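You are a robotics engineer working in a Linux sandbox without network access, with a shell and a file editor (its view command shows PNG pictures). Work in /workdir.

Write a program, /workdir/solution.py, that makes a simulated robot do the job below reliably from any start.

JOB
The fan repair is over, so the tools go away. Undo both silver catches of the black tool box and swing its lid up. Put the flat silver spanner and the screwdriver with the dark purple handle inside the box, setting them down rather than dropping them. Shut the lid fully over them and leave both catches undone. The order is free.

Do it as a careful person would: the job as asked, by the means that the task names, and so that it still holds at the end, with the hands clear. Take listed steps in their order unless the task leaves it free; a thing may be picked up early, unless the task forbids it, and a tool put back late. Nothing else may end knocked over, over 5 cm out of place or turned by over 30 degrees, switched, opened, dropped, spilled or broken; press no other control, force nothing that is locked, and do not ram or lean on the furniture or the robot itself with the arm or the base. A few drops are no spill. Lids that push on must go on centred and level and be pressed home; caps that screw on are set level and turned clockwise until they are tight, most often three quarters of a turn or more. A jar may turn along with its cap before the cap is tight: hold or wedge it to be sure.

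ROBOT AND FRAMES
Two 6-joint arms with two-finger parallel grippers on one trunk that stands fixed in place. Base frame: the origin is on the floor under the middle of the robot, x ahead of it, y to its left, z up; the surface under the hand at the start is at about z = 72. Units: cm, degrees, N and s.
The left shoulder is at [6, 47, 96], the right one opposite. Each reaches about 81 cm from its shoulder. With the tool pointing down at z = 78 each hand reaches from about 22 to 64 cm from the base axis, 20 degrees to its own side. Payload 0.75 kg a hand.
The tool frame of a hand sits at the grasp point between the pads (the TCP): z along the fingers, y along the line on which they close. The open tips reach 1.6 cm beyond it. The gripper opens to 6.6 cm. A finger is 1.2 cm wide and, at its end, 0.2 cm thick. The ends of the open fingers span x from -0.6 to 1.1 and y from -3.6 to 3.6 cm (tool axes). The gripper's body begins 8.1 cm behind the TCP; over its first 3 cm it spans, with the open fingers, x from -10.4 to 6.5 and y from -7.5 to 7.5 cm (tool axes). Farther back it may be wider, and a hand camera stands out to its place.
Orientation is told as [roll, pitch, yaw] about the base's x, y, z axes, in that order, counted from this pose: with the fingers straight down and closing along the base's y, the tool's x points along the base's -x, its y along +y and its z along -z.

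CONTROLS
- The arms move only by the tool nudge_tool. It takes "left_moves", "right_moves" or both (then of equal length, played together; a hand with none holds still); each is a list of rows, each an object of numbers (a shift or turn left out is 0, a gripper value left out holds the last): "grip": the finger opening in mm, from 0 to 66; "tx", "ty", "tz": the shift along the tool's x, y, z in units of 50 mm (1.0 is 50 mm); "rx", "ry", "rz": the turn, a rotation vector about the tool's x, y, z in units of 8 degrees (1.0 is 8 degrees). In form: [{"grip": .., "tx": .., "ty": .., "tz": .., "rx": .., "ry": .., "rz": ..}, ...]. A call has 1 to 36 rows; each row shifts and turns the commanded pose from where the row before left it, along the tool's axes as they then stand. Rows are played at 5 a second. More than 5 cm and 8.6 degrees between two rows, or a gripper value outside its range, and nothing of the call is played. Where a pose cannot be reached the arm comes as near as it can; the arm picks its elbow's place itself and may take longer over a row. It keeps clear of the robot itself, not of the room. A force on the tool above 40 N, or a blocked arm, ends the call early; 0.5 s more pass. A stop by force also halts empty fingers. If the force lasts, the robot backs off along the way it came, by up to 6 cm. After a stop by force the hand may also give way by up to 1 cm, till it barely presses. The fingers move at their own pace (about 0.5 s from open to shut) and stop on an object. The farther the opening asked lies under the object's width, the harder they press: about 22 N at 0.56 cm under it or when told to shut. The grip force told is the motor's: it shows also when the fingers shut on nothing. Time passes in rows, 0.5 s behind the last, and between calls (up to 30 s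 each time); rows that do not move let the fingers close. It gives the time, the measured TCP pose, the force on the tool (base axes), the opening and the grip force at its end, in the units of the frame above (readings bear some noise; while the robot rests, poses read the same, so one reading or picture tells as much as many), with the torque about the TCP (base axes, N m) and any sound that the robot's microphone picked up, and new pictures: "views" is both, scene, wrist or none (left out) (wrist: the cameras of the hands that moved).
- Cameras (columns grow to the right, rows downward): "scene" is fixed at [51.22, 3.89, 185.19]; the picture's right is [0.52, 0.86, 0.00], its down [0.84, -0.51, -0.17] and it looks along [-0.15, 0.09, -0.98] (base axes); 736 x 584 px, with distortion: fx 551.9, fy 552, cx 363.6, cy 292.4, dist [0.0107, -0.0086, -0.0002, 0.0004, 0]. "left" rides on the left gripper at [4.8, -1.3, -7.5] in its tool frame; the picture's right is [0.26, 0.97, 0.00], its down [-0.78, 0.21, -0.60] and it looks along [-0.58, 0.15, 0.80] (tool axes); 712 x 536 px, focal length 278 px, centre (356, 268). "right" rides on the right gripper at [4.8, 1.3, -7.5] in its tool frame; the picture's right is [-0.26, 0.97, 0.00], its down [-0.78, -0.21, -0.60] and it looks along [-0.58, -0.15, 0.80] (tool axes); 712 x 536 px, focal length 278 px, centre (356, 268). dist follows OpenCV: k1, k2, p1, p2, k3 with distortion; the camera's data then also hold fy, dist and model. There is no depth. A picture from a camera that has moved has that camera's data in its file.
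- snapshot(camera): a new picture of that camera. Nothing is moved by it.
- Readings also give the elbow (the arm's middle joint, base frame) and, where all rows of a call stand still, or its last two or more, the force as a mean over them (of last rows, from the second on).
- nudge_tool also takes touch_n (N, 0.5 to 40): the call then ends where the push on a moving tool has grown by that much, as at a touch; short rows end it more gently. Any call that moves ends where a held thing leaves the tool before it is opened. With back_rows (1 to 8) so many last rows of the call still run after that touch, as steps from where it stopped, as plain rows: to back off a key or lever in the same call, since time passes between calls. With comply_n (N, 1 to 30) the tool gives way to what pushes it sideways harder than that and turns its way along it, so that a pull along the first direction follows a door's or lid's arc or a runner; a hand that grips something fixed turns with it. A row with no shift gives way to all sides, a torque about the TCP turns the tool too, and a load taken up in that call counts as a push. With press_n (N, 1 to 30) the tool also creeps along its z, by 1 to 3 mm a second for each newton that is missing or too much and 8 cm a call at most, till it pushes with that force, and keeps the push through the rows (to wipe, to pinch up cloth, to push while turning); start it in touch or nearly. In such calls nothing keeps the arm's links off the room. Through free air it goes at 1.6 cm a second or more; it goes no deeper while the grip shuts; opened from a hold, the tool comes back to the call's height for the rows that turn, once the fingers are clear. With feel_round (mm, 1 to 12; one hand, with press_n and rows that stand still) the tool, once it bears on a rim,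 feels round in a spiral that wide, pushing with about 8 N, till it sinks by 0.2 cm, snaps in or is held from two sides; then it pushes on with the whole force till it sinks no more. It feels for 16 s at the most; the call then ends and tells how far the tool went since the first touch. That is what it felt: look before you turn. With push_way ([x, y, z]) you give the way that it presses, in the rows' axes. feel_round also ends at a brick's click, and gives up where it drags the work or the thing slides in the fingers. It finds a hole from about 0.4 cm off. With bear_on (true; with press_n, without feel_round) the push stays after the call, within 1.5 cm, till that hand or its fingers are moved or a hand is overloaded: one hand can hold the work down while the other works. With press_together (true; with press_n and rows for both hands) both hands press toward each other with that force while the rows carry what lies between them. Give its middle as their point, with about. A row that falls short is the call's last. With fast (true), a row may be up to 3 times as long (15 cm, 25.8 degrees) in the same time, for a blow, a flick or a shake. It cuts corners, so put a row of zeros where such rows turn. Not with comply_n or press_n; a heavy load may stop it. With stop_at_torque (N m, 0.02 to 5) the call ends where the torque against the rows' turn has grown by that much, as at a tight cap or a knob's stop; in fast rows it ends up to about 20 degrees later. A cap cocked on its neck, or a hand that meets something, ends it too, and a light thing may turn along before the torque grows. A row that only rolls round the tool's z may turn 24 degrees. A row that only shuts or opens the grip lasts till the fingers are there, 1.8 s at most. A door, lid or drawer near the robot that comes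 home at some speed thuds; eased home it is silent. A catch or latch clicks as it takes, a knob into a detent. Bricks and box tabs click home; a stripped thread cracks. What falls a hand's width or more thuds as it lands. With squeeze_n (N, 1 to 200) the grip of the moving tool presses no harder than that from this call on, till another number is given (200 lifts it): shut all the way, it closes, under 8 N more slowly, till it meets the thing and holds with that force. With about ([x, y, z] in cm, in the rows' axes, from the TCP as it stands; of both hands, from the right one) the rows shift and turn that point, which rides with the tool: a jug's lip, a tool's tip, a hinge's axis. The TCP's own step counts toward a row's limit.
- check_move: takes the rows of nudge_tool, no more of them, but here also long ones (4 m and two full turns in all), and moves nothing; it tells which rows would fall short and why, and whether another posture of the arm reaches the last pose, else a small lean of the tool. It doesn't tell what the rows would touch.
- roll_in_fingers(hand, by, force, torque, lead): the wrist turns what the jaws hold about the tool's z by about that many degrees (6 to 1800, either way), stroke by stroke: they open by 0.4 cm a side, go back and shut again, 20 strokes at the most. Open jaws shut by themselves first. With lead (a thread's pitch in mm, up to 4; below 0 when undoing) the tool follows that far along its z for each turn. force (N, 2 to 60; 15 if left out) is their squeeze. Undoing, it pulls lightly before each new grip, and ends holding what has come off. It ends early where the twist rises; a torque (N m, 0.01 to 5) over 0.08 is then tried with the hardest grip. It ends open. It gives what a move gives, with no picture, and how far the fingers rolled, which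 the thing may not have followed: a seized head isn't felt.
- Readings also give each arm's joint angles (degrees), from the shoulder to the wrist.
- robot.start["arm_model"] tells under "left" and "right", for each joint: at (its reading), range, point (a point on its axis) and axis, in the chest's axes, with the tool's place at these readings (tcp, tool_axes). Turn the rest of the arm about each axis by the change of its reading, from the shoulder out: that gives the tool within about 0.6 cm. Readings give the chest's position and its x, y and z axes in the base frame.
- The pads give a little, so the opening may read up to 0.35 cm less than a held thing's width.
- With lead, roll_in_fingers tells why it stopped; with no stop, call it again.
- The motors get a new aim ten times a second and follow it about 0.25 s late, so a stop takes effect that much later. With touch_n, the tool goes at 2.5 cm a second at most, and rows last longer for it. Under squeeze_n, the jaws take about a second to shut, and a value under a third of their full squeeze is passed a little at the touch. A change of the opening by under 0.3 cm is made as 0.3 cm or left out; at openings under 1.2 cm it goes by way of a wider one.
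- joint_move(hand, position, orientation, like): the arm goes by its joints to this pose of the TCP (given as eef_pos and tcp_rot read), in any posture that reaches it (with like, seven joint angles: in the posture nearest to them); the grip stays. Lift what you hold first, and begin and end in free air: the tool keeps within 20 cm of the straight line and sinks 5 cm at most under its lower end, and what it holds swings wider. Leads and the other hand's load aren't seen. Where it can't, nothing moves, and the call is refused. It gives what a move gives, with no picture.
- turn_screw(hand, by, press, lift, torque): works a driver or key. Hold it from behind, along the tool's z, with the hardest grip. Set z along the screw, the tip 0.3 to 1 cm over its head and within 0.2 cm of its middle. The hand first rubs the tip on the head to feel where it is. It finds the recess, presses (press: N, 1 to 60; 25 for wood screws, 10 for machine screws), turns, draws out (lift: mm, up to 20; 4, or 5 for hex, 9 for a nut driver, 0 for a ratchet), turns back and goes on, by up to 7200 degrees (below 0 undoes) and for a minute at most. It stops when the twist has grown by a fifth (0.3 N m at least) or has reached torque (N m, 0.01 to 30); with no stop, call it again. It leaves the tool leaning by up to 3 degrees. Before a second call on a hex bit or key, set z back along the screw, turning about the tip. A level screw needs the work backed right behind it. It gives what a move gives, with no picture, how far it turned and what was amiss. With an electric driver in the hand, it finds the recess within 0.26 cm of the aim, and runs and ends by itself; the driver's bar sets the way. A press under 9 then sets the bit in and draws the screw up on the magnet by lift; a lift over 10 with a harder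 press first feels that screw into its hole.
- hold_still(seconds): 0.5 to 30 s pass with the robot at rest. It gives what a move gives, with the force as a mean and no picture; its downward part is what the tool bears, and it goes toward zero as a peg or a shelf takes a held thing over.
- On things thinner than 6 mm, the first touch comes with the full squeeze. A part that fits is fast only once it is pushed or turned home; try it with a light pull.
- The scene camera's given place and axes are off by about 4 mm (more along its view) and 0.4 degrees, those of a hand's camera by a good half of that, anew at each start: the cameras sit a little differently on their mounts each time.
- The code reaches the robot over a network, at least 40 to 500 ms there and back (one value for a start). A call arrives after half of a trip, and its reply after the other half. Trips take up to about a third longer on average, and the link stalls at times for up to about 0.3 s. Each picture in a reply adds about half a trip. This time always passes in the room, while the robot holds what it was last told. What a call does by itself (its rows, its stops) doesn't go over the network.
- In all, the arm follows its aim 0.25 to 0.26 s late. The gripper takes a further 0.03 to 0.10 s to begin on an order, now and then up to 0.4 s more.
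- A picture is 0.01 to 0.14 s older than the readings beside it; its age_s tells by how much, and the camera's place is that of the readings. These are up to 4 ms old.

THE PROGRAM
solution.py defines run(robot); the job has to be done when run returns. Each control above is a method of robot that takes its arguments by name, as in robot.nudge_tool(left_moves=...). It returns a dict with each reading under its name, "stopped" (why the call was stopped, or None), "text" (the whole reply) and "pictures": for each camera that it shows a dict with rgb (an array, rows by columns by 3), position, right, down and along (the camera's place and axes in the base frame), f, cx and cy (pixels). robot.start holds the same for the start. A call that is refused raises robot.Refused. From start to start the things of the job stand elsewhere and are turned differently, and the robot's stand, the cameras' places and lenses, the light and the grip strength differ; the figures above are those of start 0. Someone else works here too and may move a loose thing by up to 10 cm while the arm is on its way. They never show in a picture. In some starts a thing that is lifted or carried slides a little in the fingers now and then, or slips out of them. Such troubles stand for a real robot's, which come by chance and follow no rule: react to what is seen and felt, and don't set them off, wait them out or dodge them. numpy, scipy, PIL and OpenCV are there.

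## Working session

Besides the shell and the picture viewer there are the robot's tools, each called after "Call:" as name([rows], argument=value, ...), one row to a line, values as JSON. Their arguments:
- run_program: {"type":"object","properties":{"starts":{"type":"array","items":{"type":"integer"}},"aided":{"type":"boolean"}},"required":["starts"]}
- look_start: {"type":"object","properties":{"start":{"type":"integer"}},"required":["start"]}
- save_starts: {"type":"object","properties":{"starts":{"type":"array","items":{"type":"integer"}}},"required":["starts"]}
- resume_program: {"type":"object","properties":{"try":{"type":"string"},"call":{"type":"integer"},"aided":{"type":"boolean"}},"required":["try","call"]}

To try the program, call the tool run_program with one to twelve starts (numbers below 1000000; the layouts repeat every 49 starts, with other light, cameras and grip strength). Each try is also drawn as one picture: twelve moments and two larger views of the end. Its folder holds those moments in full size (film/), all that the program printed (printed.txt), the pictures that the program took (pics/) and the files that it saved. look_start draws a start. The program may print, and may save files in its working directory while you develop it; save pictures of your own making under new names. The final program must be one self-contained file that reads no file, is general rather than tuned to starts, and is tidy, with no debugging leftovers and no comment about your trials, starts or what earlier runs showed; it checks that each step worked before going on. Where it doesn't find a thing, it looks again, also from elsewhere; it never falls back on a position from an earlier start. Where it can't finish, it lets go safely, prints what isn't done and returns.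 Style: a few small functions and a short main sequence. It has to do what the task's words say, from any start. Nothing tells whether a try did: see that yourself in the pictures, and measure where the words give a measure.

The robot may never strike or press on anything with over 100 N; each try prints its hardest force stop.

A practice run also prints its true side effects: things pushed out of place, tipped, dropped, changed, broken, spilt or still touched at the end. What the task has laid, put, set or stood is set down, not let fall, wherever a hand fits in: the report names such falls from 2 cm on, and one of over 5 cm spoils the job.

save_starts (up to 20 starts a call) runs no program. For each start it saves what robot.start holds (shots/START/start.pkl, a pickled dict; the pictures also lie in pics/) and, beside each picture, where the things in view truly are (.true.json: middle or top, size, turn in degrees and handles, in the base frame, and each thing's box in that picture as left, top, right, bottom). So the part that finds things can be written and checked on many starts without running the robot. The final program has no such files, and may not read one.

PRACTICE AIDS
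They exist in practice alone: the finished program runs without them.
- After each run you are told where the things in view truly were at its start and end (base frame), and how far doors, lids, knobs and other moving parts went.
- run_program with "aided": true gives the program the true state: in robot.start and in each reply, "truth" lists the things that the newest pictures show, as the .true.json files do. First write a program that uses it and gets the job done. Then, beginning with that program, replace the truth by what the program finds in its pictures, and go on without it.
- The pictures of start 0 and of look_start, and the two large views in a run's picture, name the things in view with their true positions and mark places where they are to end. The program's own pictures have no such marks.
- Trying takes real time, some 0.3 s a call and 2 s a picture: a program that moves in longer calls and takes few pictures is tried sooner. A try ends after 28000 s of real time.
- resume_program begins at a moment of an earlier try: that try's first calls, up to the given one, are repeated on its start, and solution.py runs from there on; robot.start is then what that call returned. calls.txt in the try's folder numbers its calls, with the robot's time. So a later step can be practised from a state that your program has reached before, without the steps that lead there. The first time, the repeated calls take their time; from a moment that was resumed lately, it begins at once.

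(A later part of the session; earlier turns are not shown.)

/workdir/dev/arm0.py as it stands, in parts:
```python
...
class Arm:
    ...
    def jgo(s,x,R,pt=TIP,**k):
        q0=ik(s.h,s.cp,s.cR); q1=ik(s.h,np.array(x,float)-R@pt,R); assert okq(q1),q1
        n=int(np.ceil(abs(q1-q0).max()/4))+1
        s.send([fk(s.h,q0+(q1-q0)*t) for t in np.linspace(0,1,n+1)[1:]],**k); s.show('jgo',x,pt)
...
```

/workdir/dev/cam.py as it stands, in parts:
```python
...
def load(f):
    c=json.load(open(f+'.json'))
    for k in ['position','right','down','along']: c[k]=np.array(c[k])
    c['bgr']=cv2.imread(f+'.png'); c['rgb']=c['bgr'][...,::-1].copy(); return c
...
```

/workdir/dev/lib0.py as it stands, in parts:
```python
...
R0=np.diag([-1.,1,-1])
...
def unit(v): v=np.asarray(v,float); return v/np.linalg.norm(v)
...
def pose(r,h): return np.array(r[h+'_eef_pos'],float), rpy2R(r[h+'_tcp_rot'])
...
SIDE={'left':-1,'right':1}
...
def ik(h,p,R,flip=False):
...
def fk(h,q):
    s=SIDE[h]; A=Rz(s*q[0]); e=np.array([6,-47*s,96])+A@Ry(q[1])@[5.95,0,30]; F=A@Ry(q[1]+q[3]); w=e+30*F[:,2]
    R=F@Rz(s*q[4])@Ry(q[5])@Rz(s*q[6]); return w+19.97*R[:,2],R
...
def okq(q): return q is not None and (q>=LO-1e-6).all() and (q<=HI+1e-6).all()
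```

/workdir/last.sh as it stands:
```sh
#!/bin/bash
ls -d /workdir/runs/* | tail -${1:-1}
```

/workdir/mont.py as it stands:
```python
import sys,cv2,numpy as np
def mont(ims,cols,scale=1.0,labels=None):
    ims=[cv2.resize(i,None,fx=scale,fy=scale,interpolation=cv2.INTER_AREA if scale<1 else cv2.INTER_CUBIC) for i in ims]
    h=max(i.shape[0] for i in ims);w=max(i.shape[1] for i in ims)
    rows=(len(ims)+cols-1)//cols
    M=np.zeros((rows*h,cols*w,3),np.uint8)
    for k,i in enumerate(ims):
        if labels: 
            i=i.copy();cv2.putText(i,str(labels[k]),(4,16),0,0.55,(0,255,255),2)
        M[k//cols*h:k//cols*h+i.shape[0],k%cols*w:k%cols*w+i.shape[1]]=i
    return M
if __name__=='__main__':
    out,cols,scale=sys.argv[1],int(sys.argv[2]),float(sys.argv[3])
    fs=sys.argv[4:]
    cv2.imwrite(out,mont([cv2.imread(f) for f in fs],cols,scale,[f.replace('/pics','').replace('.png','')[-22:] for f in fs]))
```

```bash
cd /workdir; D=$(./last.sh); echo $D; cat $D/printed.txt | sed "s/{'left ': [0-9.]*, 'right': [0-9.]*, //; s/gap 0.0//" | cut -c1-200;  python3 mont.py v/a.png 4 0.66 $(ls $D/pics/*.png | sort| tail -7)
```

```text
/workdir/runs/009_start4
[62.6 -4.6 84.4] [0. 1. 0.] [-1.  0.  0.]
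 right want [ 35.17 -18.05 105.51] at [ 34.96 -18.07 104.73] F [1.4, 1.7, -8.6]  'lid': -0.0} [51.9, -4.6, 78.1] [] 65.7
[[ 0.2   0.87  0.45]
 [ 0.35 -0.49  0.8 ]
 [ 0.92  0.   -0.4 ]] [array([  8.79,  24.49,   0.  , 124.63, 111.29,  50.69,  31.44]), array([  7.3 ,  19.21,   0.  , 106.19,  89.34,  47.34,  62.76]), array([ 5.5 , 41.35,  0.  , 65.85, 73.23, 51.78
jgo right want [ 48.6 -29.6  96.7] at [ 48.2  -29.31  97.34] F [-9.3, 1.7, 2.5]  'lid': -0.0} [51.9, -4.6, 78.1] [] 68.9
 right want [ 48.6 -27.6  86.7] at [ 48.57 -27.53  86.46] F [3.5, 0.3, 3.7]  'lid': -0.0} [51.9, -4.6, 78.1] [] 72.5
[[ 0.2  -0.87  0.45]
 [-0.35 -0.49 -0.8 ]
 [ 0.92 -0.   -0.4 ]] [array([ 23.49,  27.25,   0.  , 118.7 , 124.58,  42.26,  30.19]), array([ 19.82,  22.57,   0.  , 100.62,  94.35,  36.94,  65.53]), array([15.16, 45.2 ,  0.  , 58.69, 70.34, 43.96
jgo left want [48.6 20.4 96.7] at [48.34 20.46 96.81] F [-11.1, 5.3, 1.3]  'lid': -0.0} [51.9, -4.6, 78.1] [] 76.0
 left want [48.6 18.4 86.7] at [48.68 18.31 86.66] F [3.0, -0.5, 5.9]  'lid': -0.0} [51.9, -4.6, 78.1] [] 78.8
2 right want [ 48.6 -26.6  86.7] at [ 48.03 -26.51  86.1 ] F [3.0, -1.4, -9.8]  'lid': -0.0} [51.9, -4.6, 78.1] [] 79.8
2 left want [48.6 17.4 86.7] at [48.34 17.52 86.57] F [-9.5, 5.4, 3.7]  'lid': -0.0} [51.9, -4.6, 78.1] [] 79.8
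1.5 right want [ 48.6 -26.1  86.7] at [ 48.23 -26.42  86.05] F [-1.7, -6.3, -8.7]  'lid': -0.0} [51.9, -4.6, 78.1] [] 80.6
1.5 left want [48.6 16.9 86.7] at [48.39 17.03 86.69] F [-10.4, 6.2, 5.2]  'lid': -0.0} [51.9, -4.6, 78.1] [] 80.6
1 right want [ 48.6 -25.6  86.7] at [ 48.37 -26.21  86.09] F [-2.2, -8.4, -7.1]  'lid': -0.0} [51.9, -4.4, 78.1] [] 81.4
1 left want [48.6 16.4 86.7] at [48.43 16.56 86.79] F [-11.8, 6.0, 6.4]  'lid': -0.0} [51.9, -4.4, 78.1] [] 81.4
0.5 right want [ 48.6 -25.1  86.7] at [ 48.31 -25.59  86.18] F [-2.3, -6.4, -6.3]  'lid': -0.0} [51.9, -3.9, 78.1] [] 82.2
0.5 left want [48.6 15.9 86.7] at [48.5  16.06 86.86] F [-11.4, 7.0, 5.5]  'lid': -0.0} [51.9, -3.9, 78.1] [] 82.2
0 right want [ 48.6 -24.6  86.7] at [ 48.57 -25.63  86.21] F [-2.5, -11.5, -6.5]  'lid': -0.0} [51.9, -3.9, 78.1] [] 83.0
0 left want [48.6 15.4 86.7] at [48.8  16.08 86.74] F [-10.8, 9.6, 4.8]  'lid': -0.0} [51.9, -3.9, 78.1] [] 83.0
-0.5 right want [ 48.6 -24.1  86.7] at [ 48.89 -25.63  86.22] F [-3.4, -16.2, -4.6]  'lid': -0.0} [51.9, -3.9, 78.1] [] 83.8
-0.5 left want [48.6 14.9 86.7] at [49.17 16.05 86.69] F [-10.6, 14.6, 5.8]  'lid': -0.0} [51.9, -3.9, 78.1] [] 83.8
-1 right want [ 48.6 -23.6  86.7] at [ 49.19 -25.63  86.28] F [-3.4, -19.6, -4.8]  'lid': -0.0} [51.9, -3.9, 78.1] [] 84.6
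-1 left want [48.6 14.4 86.7] at [49.49 16.07 86.61] F [-11.7, 19.2, 6.9]  'lid': -0.0} [51.9, -3.9, 78.1] [] 84.6
-1.5 right want [ 48.6 -23.1  86.7] at [ 49.51 -25.65  86.34] F [-4.6, -23.6, -3.1]  'lid': -0.0} [51.9, -3.9, 78.1] [] 85.4
-1.5 left want [48.6 13.9 86.7] at [49.85 16.04 86.64] F [-11.2, 22.1, 6.6]  'lid': -0.0} [51.9, -3.9, 78.1] [] 85.4
5 right want [ 48.85 -23.1   87.91] at [ 49.71 -25.54  87.11] F [-2.4, -22.7, -8.0]  'lid': -0.0} [51.9, -3.9, 78.1] [] 86.2
5 left want [48.85 13.9  87.91] at [49.88 16.1  86.33] F [-5.4, 18.0, -5.0]  'lid': -0.0} [51.9, -3.9, 78.1] [] 86.2
10 right want [ 49.21 -23.1   89.1 ] at [ 50.01 -25.37  88.37] F [-1.8, -20.5, -8.4]  'lid': -0.0} [51.9, -3.9, 78.1] [] 87.0
10 left want [49.21 13.9  89.1 ] at [50.11 16.01 87.04] F [-4.2, 17.8, -8.0]  'lid': -0.0} [51.9, -3.9, 78.1] [] 87.0
15 right want [ 49.67 -23.1   90.25] at [ 50.3  -25.2   89.46] F [-2.3, -19.4, -7.2]  'lid': -0.0} [51.9, -3.9, 78.1] [] 87.8
15 left want [49.67 13.9  90.25] at [50.54 15.87 88.12] F [-2.8, 15.5, -7.4]  'lid': -0.0} [51.9, -3.9, 78.1] [] 87.8
20 right want [ 50.23 -23.1   91.35] at [ 50.59 -25.12  90.21] F [-1.0, -17.5, -10.3]  'lid': -0.0} [51.9, -3.9, 78.1] [] 88.6
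20 left want [50.23 13.9  91.35] at [51.15 15.72 89.22] F [-2.6, 14.2, -8.9]  'lid': -0.0} [51.9, -3.9, 78.1] [] 88.6
25 right want [ 50.88 -23.1   92.4 ] at [ 51.07 -25.04  90.53] F [-1.3, -16.2, -13.4]  'lid': 1.2} [51.9, -3.9, 78.2] [] 89.4
25 left want [50.88 13.9  92.4 ] at [51.61 15.75 89.54] F [-2.4, 12.9, -11.7]  'lid': 1.2} [51.9, -3.9, 78.2] [] 89.4
30 right want [ 51.63 -23.1   93.39] at [ 51.88 -25.    91.39] F [-0.8, -17.1, -13.7]  'lid': 5.3} [51.9, -3.8, 78.1] [] 90.2
30 left want [51.63 13.9  93.39] at [52.25 15.76 90.28] F [-1.6, 13.6, -11.4]  'lid': 5.3} [51.9, -3.8, 78.1] [] 90.2
35 right want [ 52.45 -23.1   94.31] at [ 52.83 -25.02  92.44] F [-0.7, -16.5, -12.4]  'lid': 10.6} [51.9, -3.8, 78.1] [] 91.0
35 left want [52.45 13.9  94.31] at [53.15 15.75 91.21] F [-2.5, 13.6, -10.4]  'lid': 10.6} [51.9, -3.8, 78.1] [] 91.0
40 right want [ 53.35 -23.1   95.16] at [ 53.77 -25.02  93.62] F [-1.0, -14.8, -9.8]  'lid': 16.8} [51.9, -3.8, 78.1] [] 91.8
40 left want [53.35 13.9  95.16] at [54.06 15.75 92.19] F [-6.6, 13.6, -9.5]  'lid': 16.8} [51.9, -3.8, 78.1] [] 91.8
rel right want None at [ 53.31 -26.23  94.42] F [14.7, 2.8, -5.7]  'lid': -0.0} [51.9, -3.8, 78.1] ['heard: thud'] 92.8
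wait right want None at [ 53.27 -26.33  94.41] F [12.8, 2.8, -6.2]  'lid': -0.0} [51.9, -3.8, 78.1] [] 93.9
wait right want None at [ 53.25 -26.34  94.41] F [12.0, 3.0, -6.8]  'lid': -0.0} [51.9, -3.8, 78.1] [] 95.0
wait right want None at [ 53.24 -26.35  94.43] F [12.0, 3.2, -6.0]  'lid': -0.0} [51.9, -3.8, 78.1] [] 96.0
```

View /workdir/v/a.png

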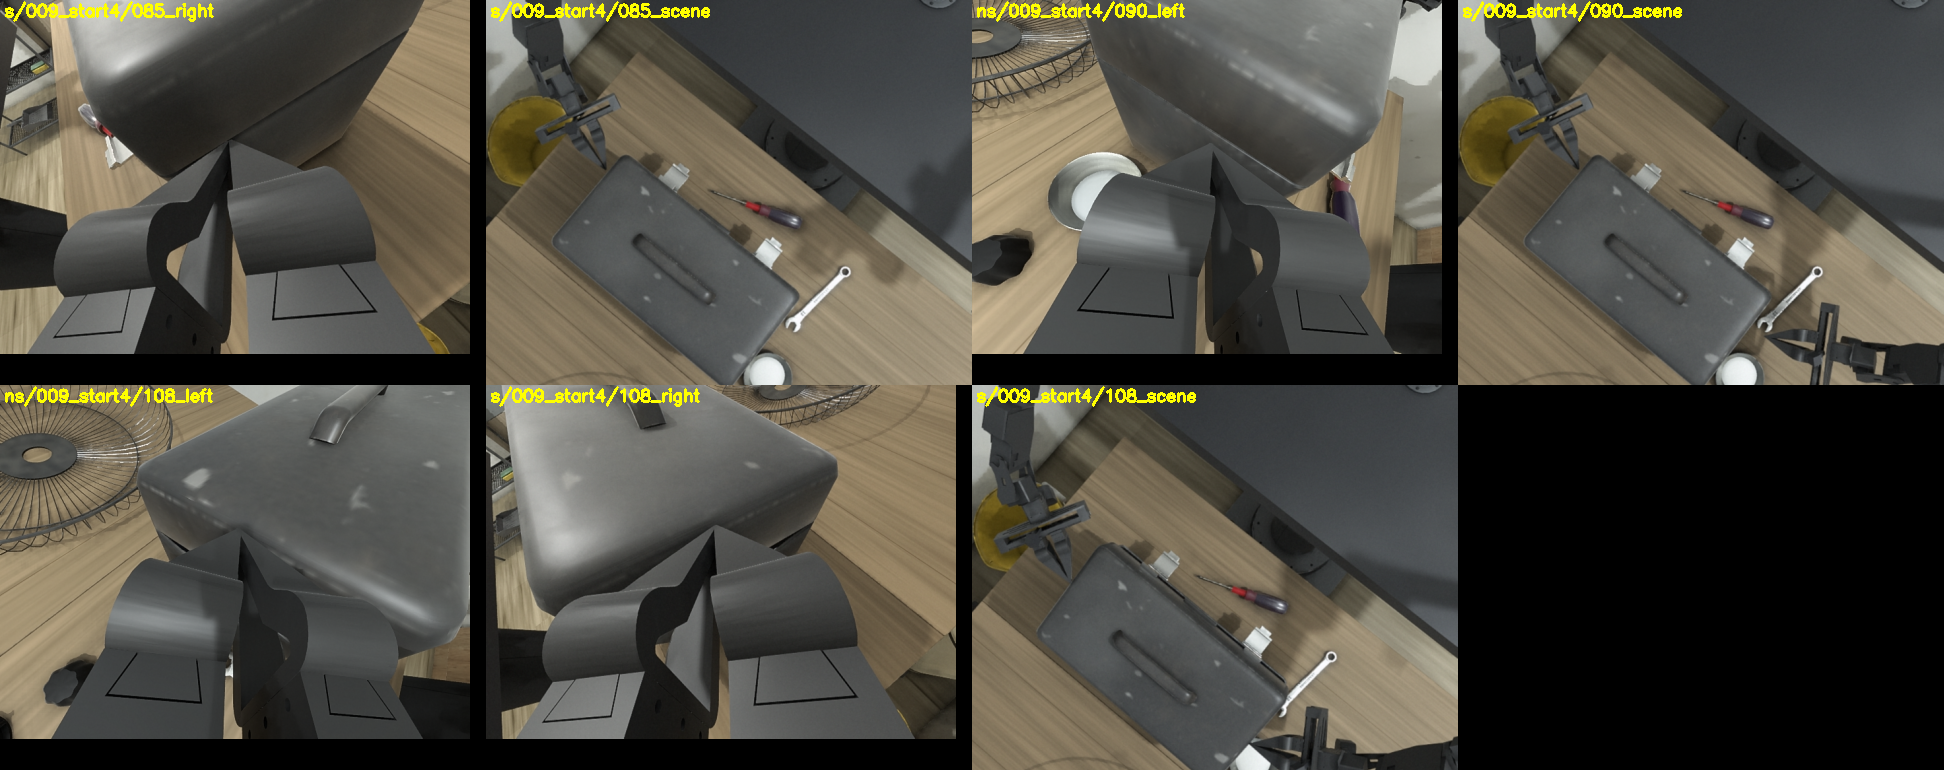

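```bash
cd /workdir; cat > dev/e8.py <<'E'
def hand_pts(p,R):
    P=np.array([[0,0,1.6],[-10.4,0,-8],[-10.4,0,-14],[6.5,0,-7],[0,7.5,-8],[0,-7.5,-8],[0,0,-20],[4,0,-20],[-4,0,-20]])
    return p+P@R.T
def safe(h,q):
    P=hand_pts(*fk(h,q))
    over=(P[:,0]>30)&(P[:,1]<22)
    return (P[over,2]>96).all() and (P[:,2]>80).all() and (P[P[:,0]<23,2]>90).all() and (P[:,1]>-55).all() and (P[:,0]>15).all()
def run(robot):
    st={'r':robot.start}; arms={h:Arm(robot,h,st) for h in SIDE}
    rng=np.random.default_rng(1); log=[]
    for h,o in (('right','left'),('left','right')):
        arms[o].jgo([30,-47*SIDE[o],116],R0,np.zeros(3),grip=0)
        a=arms[h]; q=ik(h,a.cp,a.cR); k=0
        while k<45:
            q1=q+rng.normal(size=7)*[12,12,0,18,35,18,35]
            if not okq(q1): continue
            p,R=fk(h,q1); d=np.array([48,0,80])-p
            if R[:,2]@unit(d)<.6 or R[2,2]>-.2 or p[2]>116 or q1[5]<15: continue
            if not all(safe(h,q+(q1-q)*t) for t in np.linspace(0,1,12)): continue
            a.jgo(p,R,np.zeros(3),grip=0); q=q1; k+=1
            r=st['r']=robot.nudge_tool(**{h+'_moves':[{}]},views='wrist')
            log.append(dict(h=h,cmd=q1,q=r[h+'_joint angles'],pose=pose(r,h),F=r[h+'_force'],pic=r['pictures'][h]))
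    arms['left'].jgo([30,47,116],R0,np.zeros(3))
    log.append(dict(h='scene',pic=robot.snapshot(camera='scene')['pictures']['scene']))
    pickle.dump(log,open('log.pkl','wb'))
E
cat dev/lib0.py dev/arm0.py dev/e8.py > solution.py
```

```text
(no output)
```

Call:
run_program(starts=[4,13], aided=true)

```text
start 4: the program ran to its end; ended at 328 s after 184 calls; force stops 0; side effects: none; picture: runs/010_start4/film.png
truly, at the start (base frame, cm): left tool box catch middle [39.6, 6.2, 84.3], turned to 0.0 degrees (shut 0.0, open 100.0); right tool box catch middle [39.6, -16.2, 84.3], turned to 0.0 degrees (shut 0.0, open 100.0); tool box lid middle [50.8, -5.0, 88.7], turned to -0.0 degrees (shut 0.0, open 105.0); spanner middle [39.8, 20.7, 72.4], turned -7.0 degrees; tool box middle [50.9, -5.0, 78.1], turned -90.0 degrees; cross-head screwdriver middle [33.6, -0.7, 73.5], turned -71.0 degrees
truly, at the end (base frame, cm): left tool box catch middle [39.6, 6.2, 84.3], turned to 0.0 degrees (shut 0.0, open 100.0); right tool box catch middle [39.6, -16.2, 84.3], turned to 0.0 degrees (shut 0.0, open 100.0); tool box lid middle [50.8, -5.0, 88.7], turned to -0.0 degrees (shut 0.0, open 105.0); spanner middle [39.8, 20.7, 72.4], turned -7.0 degrees; tool box middle [50.9, -5.0, 78.1], turned -90.0 degrees; cross-head screwdriver middle [33.6, -0.7, 73.5], turned -71.0 degrees
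truly, parts that move: left tool box catch turns from 0 (shut) to 100 (open) degrees: 0 at the start, 0 to 0 on the way, 0 at the end; right tool box catch turns from 0 (shut) to 100 (open) degrees: 0 at the start, 0 to 0 on the way, 0 at the end; tool box lid turns from 0 (shut) to 105 (open) degrees: -0 at the start, -0 to -0 on the way, -0 at the end; rim ring clip turns from 0 (shut) to 80 (open) degrees: 80 at the start, 80 to 80 on the way, 80 at the end; left table drawer slides from 0 (shut) to 300 (open) mm: 0 at the start, 0 to 0 on the way, 0 at the end
6.8] gap 0.0 {'left ': 0.0, 'right': 0.0, 'lid': -0.0} [50.9, -5.0, 78.1] [] 274.8
jgo left want [ 36.39  73.06 105.74] at [ 36.59  73.51 103.9 ] F [9.3, 16.7, -0.1] gap 0.0 {'left ': 0.0, 'right': 0.0, 'lid': -0.0} [50.9, -5.0, 78.1] [] 278.0
jgo left want [31.31 80.72 89.12] at [31.36 80.17 88.31] F [-7.4, -18.1, 1.9] gap 0.0 {'left ': 0.0, 'right': 0.0, 'lid': -0.0} [50.9, -5.0, 78.1] [] 281.0
jgo left want [25.46 63.15 90.46] at [25.53 62.92 89.46] F [7.1, 13.2, -7.0] gap 0.0 {'left ': 0.0, 'right': 0.0, 'lid': -0.0} [50.9, -5.0, 78.1] [] 285.1
jgo left want [32.64 68.2  91.36] at [32.68 67.74 90.12] F [4.6, 12.2, -8.7] gap 0.0 {'left ': 0.0, 'right': 0.0, 'lid': -0.0} [50.9, -5.0, 78.1] [] 288.5
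jgo left want [38.5  56.74 89.85] at [38.39 56.53 89.05] F [6.1, 9.7, -11.0] gap 0.0 {'left ': 0.0, 'right': 0.0, 'lid': -0.0, 'rim r': 80.0} [50.9, -5.0, 78.1] [] 291.4
jgo left want [38.04 65.71 89.26] at [37.88 65.15 88.72] F [-5.6, -9.2, 2.2] gap 0.0 {'left ': 0.0, 'right': 0.0, 'lid': -0.0} [50.9, -5.0, 78.1] [] 296.0
jgo left want [34.39 67.64 88.02] at [34.45 67.2  86.66] F [9.4, 11.5, -6.0] gap 0.0 {'left ': 0.0, 'right': 0.0, 'lid': -0.0, 'rim r': 80.0} [50.9, -5.0, 78.1] [] 298.5
jgo left want [ 31.81  73.1  103.3 ] at [ 31.91  73.08 101.31] F [1.6, -0.7, -8.8] gap 0.0 {'left ': 0.0, 'right': 0.0, 'lid': -0.0} [50.9, -5.0, 78.1] [] 302.1
jgo left want [ 26.85  71.48 101.23] at [ 26.96  71.53 100.74] F [2.0, 0.8, 3.5] gap 0.0 {'left ': 0.0, 'right': 0.0, 'lid': -0.0} [50.9, -5.0, 78.1] [] 305.0
jgo left want [32.09 73.13 99.17] at [31.86 72.84 98.5 ] F [-5.7, -13.7, 0.7] gap 0.0 {'left ': 0.0, 'right': 0.0, 'lid': -0.0} [50.9, -5.0, 78.1] [] 307.2
jgo left want [35.21 71.13 95.58] at [35.18 71.07 95.37] F [1.0, 3.2, 5.2] gap 0.0 {'left ': 0.0, 'right': 0.0, 'lid': -0.0, 'rim r': 80.0} [50.9, -5.0, 78.1] [] 310.4
jgo left want [ 37.26  64.3  107.11] at [ 37.33  65.01 105.74] F [8.7, 14.3, -1.1] gap 0.0 {'left ': 0.0, 'right': 0.0, 'lid': -0.0} [50.9, -5.0, 78.1] [] 313.1
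jgo left want [38.18 64.47 92.37] at [38.4  64.39 92.4 ] F [1.3, 3.1, 5.1] gap 0.0 {'left ': 0.0, 'right': 0.0, 'lid': -0.0, 'rim r': 80.0} [50.9, -5.0, 78.1] [] 315.7
jgo left want [26.87 67.95 84.06] at [27.02 67.29 83.63] F [-6.2, -13.6, 3.4] gap 0.0 {'left ': 0.0, 'right': 0.0, 'lid': -0.0, 'rim r': 80.0} [50.9, -5.0, 78.1] [] 319.4
jgo left want [30, 47, 116] at [ 30.36  47.21 115.11] F [1.9, 0.7, -9.2] gap 0.0 {'left ': 0.0, 'right': 0.0, 'lid': -0.0} [50.9, -5.0, 78.1] [] 328.0

start 13: the program ran to its end; ended at 336 s after 185 calls; force stops 0; side effects: none; picture: runs/010_start13/film.png
truly, at the start (base frame, cm): left tool box catch middle [39.6, 6.2, 84.3], turned to 0.0 degrees (shut 0.0, open 100.0); right tool box catch middle [39.6, -16.2, 84.3], turned to 0.0 degrees (shut 0.0, open 100.0); tool box lid middle [50.8, -5.0, 88.7], turned to -0.0 degrees (shut 0.0, open 105.0); spanner middle [37.6, 35.2, 72.4], turned -24.0 degrees; tool box middle [50.9, -5.0, 78.1], turned -90.0 degrees; cross-head screwdriver middle [32.1, 12.5, 73.5], turned -114.0 degrees
truly, at the end (base frame, cm): left tool box catch middle [39.6, 6.2, 84.3], turned to 0.0 degrees (shut 0.0, open 100.0); right tool box catch middle [39.6, -16.2, 84.3], turned to 0.0 degrees (shut 0.0, open 100.0); tool box lid middle [50.8, -5.0, 88.7], turned to -0.0 degrees (shut 0.0, open 105.0); spanner middle [37.6, 35.2, 72.4], turned -24.0 degrees; tool box middle [50.9, -5.0, 78.1], turned -90.0 degrees; cross-head screwdriver middle [32.1, 12.5, 73.5], turned -114.0 degrees
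truly, parts that move: left tool box catch turns from 0 (shut) to 100 (open) degrees: 0 at the start, 0 to 0 on the way, 0 at the end; right tool box catch turns from 0 (shut) to 100 (open) degrees: 0 at the start, 0 to 0 on the way, 0 at the end; tool box lid turns from 0 (shut) to 105 (open) degrees: -0 at the start, -0 to -0 on the way, -0 at the end; left table drawer slides from 0 (shut) to 300 (open) mm: 0 at the start, 0 to 0 on the way, 0 at the end; rim ring clip turns from 0 (shut) to 80 (open) degrees: 80 at the start, 80 to 80 on the way, 80 at the end
.7, -1.2, 6.8] gap 0.0 {'left ': 0.0, 'right': 0.0, 'lid': -0.0} [50.9, -5.0, 78.1] [] 283.5
jgo left want [ 27.29  20.52 111.61] at [ 27.3   20.5  111.42] F [7.4, -8.2, 4.9] gap 0.0 {'left ': 0.0, 'right': 0.0, 'lid': -0.0} [50.9, -5.0, 78.1] [] 287.8
jgo left want [ 33.44  24.06 102.83] at [ 33.1   24.24 102.96] F [-8.3, 4.8, -6.0] gap 0.0 {'left ': 0.0, 'right': 0.0, 'lid': -0.0} [50.9, -5.0, 78.1] [] 290.9
jgo left want [ 40.53  21.41 100.42] at [ 40.33  21.78 100.47] F [-6.8, 10.0, -3.9] gap 0.0 {'left ': 0.0, 'right': 0.0, 'lid': -0.0} [50.9, -5.0, 78.1] [] 294.4
jgo left want [ 35.69  25.96 104.44] at [ 35.86  25.86 104.13] F [10.6, -7.4, 0.4] gap 0.0 {'left ': 0.0, 'right': 0.0, 'lid': -0.0} [50.9, -5.0, 78.1] [] 297.1
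jgo left want [ 40.17  27.43 107.42] at [ 39.83  27.7  107.34] F [-6.8, 2.7, -2.2] gap 0.0 {'left ': 0.0, 'right': 0.0, 'lid': -0.0} [50.9, -5.0, 78.1] [] 300.1
jgo left want [ 40.84  31.1  100.63] at [ 40.84  31.1  101.1 ] F [-0.9, -2.3, 6.1] gap 0.0 {'left ': 0.0, 'right': 0.0, 'lid': -0.0} [50.9, -5.0, 78.1] [] 303.1
jgo left want [ 39.46  25.51 100.37] at [ 39.5   25.72 100.78] F [-1.7, 0.1, 4.6] gap 0.0 {'left ': 0.0, 'right': 0.0, 'lid': -0.0} [50.9, -5.0, 78.1] [] 306.4
jgo left want [ 32.55  26.55 103.11] at [ 32.85  26.53 102.96] F [10.5, -7.3, -0.4] gap 0.0 {'left ': 0.0, 'right': 0.0, 'lid': -0.0} [50.9, -5.0, 78.1] [] 309.1
jgo left want [ 35.07  26.13 111.84] at [ 34.9   26.19 110.73] F [1.7, -2.4, -6.2] gap 0.0 {'left ': 0.0, 'right': 0.0, 'lid': -0.0} [50.9, -5.0, 78.1] [] 311.9
jgo left want [ 29.97  26.91 107.17] at [ 30.16  26.93 106.98] F [10.2, -7.7, 2.8] gap 0.0 {'left ': 0.0, 'right': 0.0, 'lid': -0.0} [50.9, -5.0, 78.1] [] 316.4
jgo left want [ 44.02  30.68 106.91] at [ 43.64  30.74 106.82] F [-9.4, 2.7, -0.3] gap 0.0 {'left ': 0.0, 'right': 0.0, 'lid': -0.0} [50.9, -5.0, 78.1] [] 320.3
jgo left want [ 24.97  18.77 101.11] at [ 24.98  19.03 101.2 ] F [-9.3, 5.9, -3.8] gap 0.0 {'left ': 0.0, 'right': 0.0, 'lid': -0.0} [50.9, -5.0, 78.1] [] 324.3
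jgo left want [ 20.47  16.6  102.82] at [ 20.36  16.79 102.01] F [1.8, 0.9, -6.9] gap 0.0 {'left ': 0.0, 'right': 0.0, 'lid': -0.0} [50.9, -5.0, 78.1] [] 327.2
jgo left want [ 32.29  21.54 115.13] at [ 32.23  21.5  114.1 ] F [1.8, -1.1, -6.2] gap 0.0 {'left ': 0.0, 'right': 0.0, 'lid': -0.0} [50.9, -5.0, 78.1] [] 330.9
jgo left want [30, 47, 116] at [ 29.84  47.08 115.72] F [-8.5, -1.2, -12.1] gap 0.0 {'left ': 0.0, 'right': 0.0, 'lid': -0.0} [50.9, -5.0, 78.1] [] 335.8
```

```bash
cd /workdir; ./last.sh 2; D=$(./last.sh); ls -la $D; python3 mont.py v/a.png 6 0.44 $(ls $D/pics/*.png | sort| awk 'NR%4==0' | head -24)
```

```text
/workdir/runs/010_start13
/workdir/runs/010_start4
total 103136
drwxr-xr-x  4 agent agent      4096 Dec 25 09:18 .
drwxr-xr-x 11 agent agent      4096 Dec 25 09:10 ..
-rw-r--r--  1 agent agent      4062 Jan  1  1970 calls.txt
drwxr-xr-x  2 agent agent      4096 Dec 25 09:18 film
-rw-r--r--  1 agent agent   1156634 Jan  1  1970 film.png
-rw-r--r--  1 agent agent 104395902 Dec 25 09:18 log.pkl
drwxr-xr-x  2 agent agent     12288 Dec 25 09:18 pics
-rw-r--r--  1 agent agent     14989 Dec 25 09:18 printed.txt
-rw-r--r--  1 agent agent      6716 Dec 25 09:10 solution.py
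```

View /workdir/v/a.png

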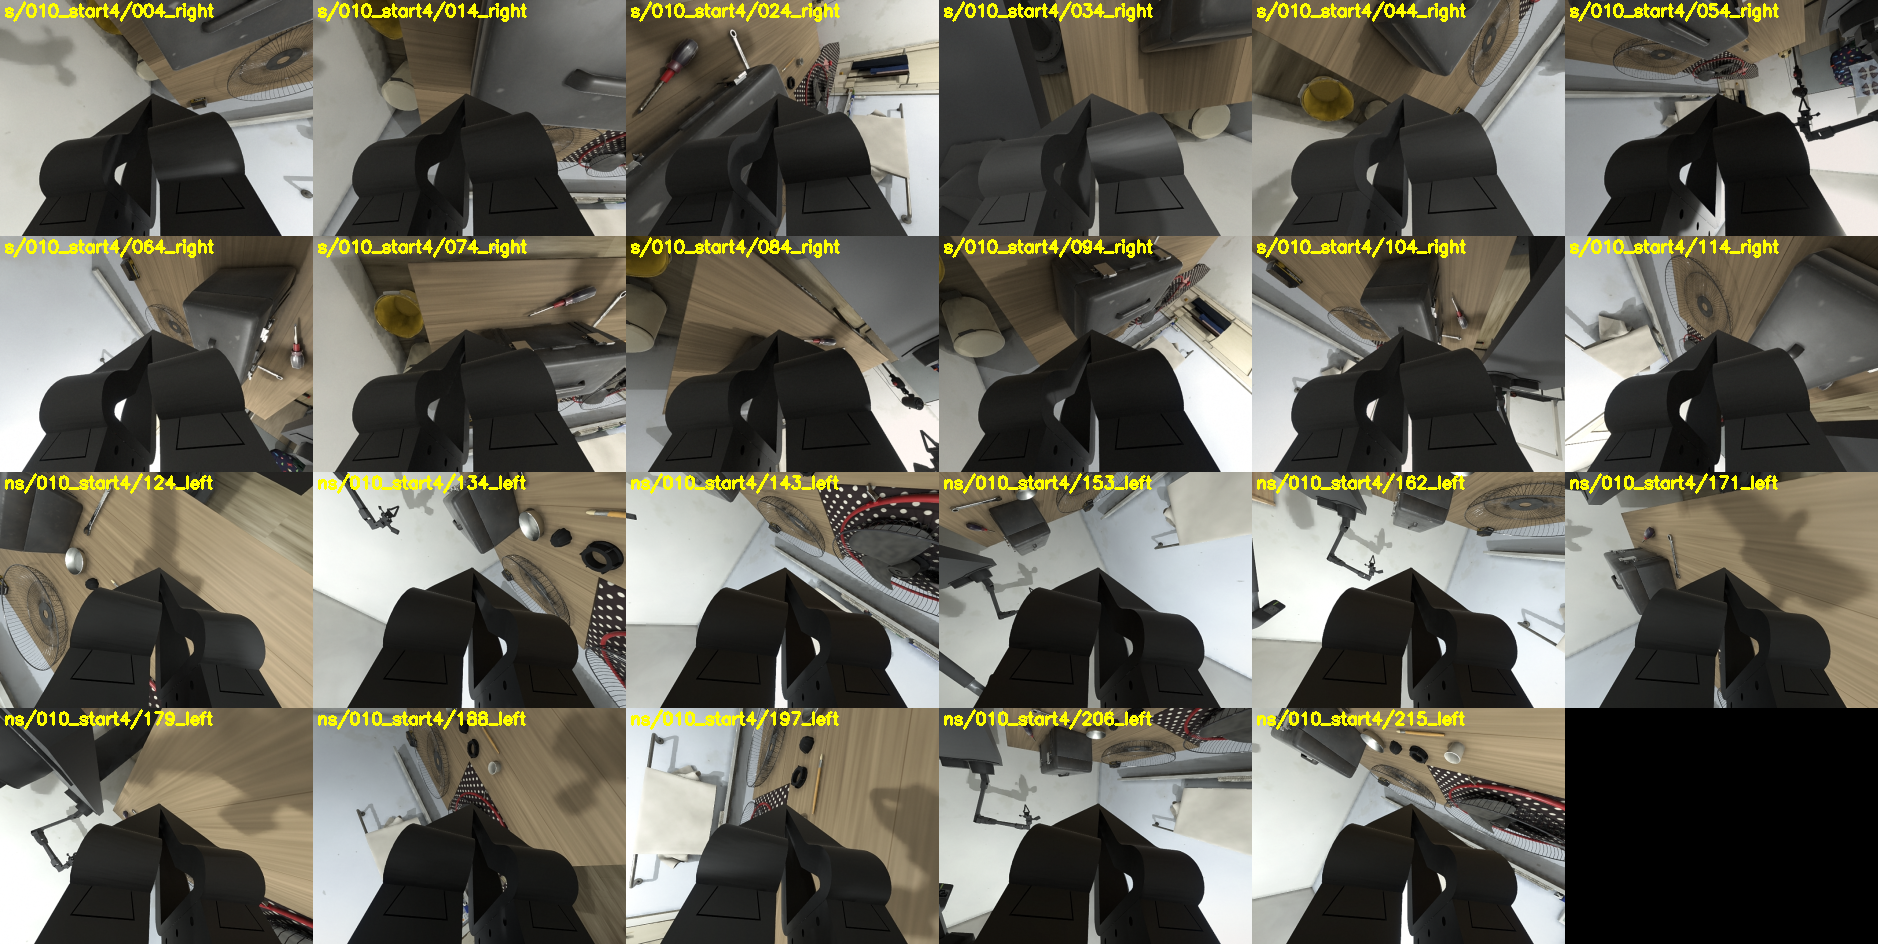

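```bash
cd /workdir; cat > dev/sfm1.py <<'E'
import sys; sys.path.insert(0,'/workdir/dev')
from cam import *
run=sys.argv[1]
log=pickle.load(open(run+'/log.pkl','rb'))
masks={}
for h in SIDE:
    st=np.array([cv2.cvtColor(l['pic']['rgb'],cv2.COLOR_RGB2GRAY) for l in log if l['h']==h])
    m=(np.percentile(st,75,axis=0)<75).astype(np.uint8); m=cv2.morphologyEx(m,cv2.MORPH_CLOSE,np.ones((41,41)))
    masks[h]=255*(1-cv2.dilate(m,np.ones((15,15)))); 
sift=cv2.SIFT_create(2500,contrastThreshold=.012,edgeThreshold=8)
F=[]
for l in log:
    g=cv2.cvtColor(l['pic']['rgb'],cv2.COLOR_RGB2GRAY); g=(255*(g/255)**.7).astype(np.uint8)
    k,d=sift.detectAndCompute(g,masks.get(l['h']))
    d=np.sqrt(d/d.sum(1,keepdims=True)); uv=np.array([x.pt for x in k])-.25; c=l['pic']
    xy=(uv+.5-[c['cx'],c['cy']])/c['f']
    F.append((uv,xy,d.astype(np.float32)))
print([len(f[0]) for f in F])
def Rc(c): return np.column_stack([c['right'],c['down'],c['along']])
M=[]
for i in range(len(log)):
    for j in range(i):
        ci,cj=log[i]['pic'],log[j]['pic']
        if ci['along']@cj['along']<.3: continue
        S=F[i][2]@F[j][2].T; D=np.sqrt(np.maximum(2-2*S,0))
        b=D.argmin(1); o=np.partition(D,1,axis=1); ok=(o[:,0]<.8*o[:,1])&(D.argmin(0)[b]==np.arange(len(b)))
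        a=np.nonzero(ok)[0]; b=b[a]
        if len(a)<12: continue
        ra=np.c_[F[i][1][a],np.ones(len(a))]@Rc(ci).T; rb=np.c_[F[j][1][b],np.ones(len(a))]@Rc(cj).T
        ra/=np.linalg.norm(ra,axis=1)[:,None]; rb/=np.linalg.norm(rb,axis=1)[:,None]
        t=unit(ci['position']-cj['position']); e=abs(np.cross(ra,rb)@t)
        g=(e<.2)&((ra*rb).sum(1)>.3); a,b=a[g],b[g]
        if len(a)<12: continue
        E,inl=cv2.findEssentialMat(F[i][1][a],F[j][1][b],np.eye(3),cv2.RANSAC,.999,1.2/278)
        if inl is None or inl.sum()<12 or inl.mean()<.45: continue
        inl=inl.ravel()>0; M.append((i,j,a[inl],b[inl]))
print(len(M),sum(len(m[2]) for m in M))
for l in log: l['pic']={k:v for k,v in l['pic'].items() if k!='rgb'}
pickle.dump((log,[(f[0],f[1]) for f in F],M),open(run+'/sfm.pkl','wb'))
E
time python3 dev/sfm1.py runs/010_start4; time python3 dev/sfm1.py runs/010_start13
```

```text
[714, 991, 848, 888, 556, 940, 815, 969, 994, 792, 1598, 757, 377, 468, 639, 626, 702, 580, 772, 829, 1180, 956, 760, 658, 703, 520, 653, 750, 706, 716, 467, 699, 551, 800, 563, 815, 883, 735, 871, 808, 774, 846, 727, 1030, 734, 691, 383, 402, 575, 508, 972, 908, 677, 790, 580, 534, 862, 905, 422, 701, 448, 576, 715, 771, 599, 618, 792, 536, 281, 531, 1107, 999, 296, 312, 393, 679, 564, 694, 430, 381, 470, 609, 365, 982, 755, 801, 786, 816, 759, 385, 972]
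728 19627
[520, 668, 609, 662, 314, 804, 432, 392, 801, 427, 255, 423, 484, 757, 930, 756, 628, 550, 399, 475, 409, 532, 383, 343, 300, 766, 757, 407, 431, 547, 695, 563, 638, 669, 440, 573, 508, 415, 440, 730, 324, 496, 493, 475, 861, 1456, 729, 415, 1110, 415, 613, 552, 1152, 780, 866, 961, 1083, 1073, 734, 872, 735, 603, 1356, 1133, 1990, 764, 840, 534, 860, 1073, 1214, 442, 1419, 1529, 1384, 735, 771, 1232, 1087, 1068, 873, 935, 952, 1104, 783, 1121, 709, 1018, 747, 784, 1991]
684 18042
real	0m23.760s
user	0m44.055s
sys	0m0.268s

real	0m32.962s
user	0m59.462s
sys	0m1.663s
```

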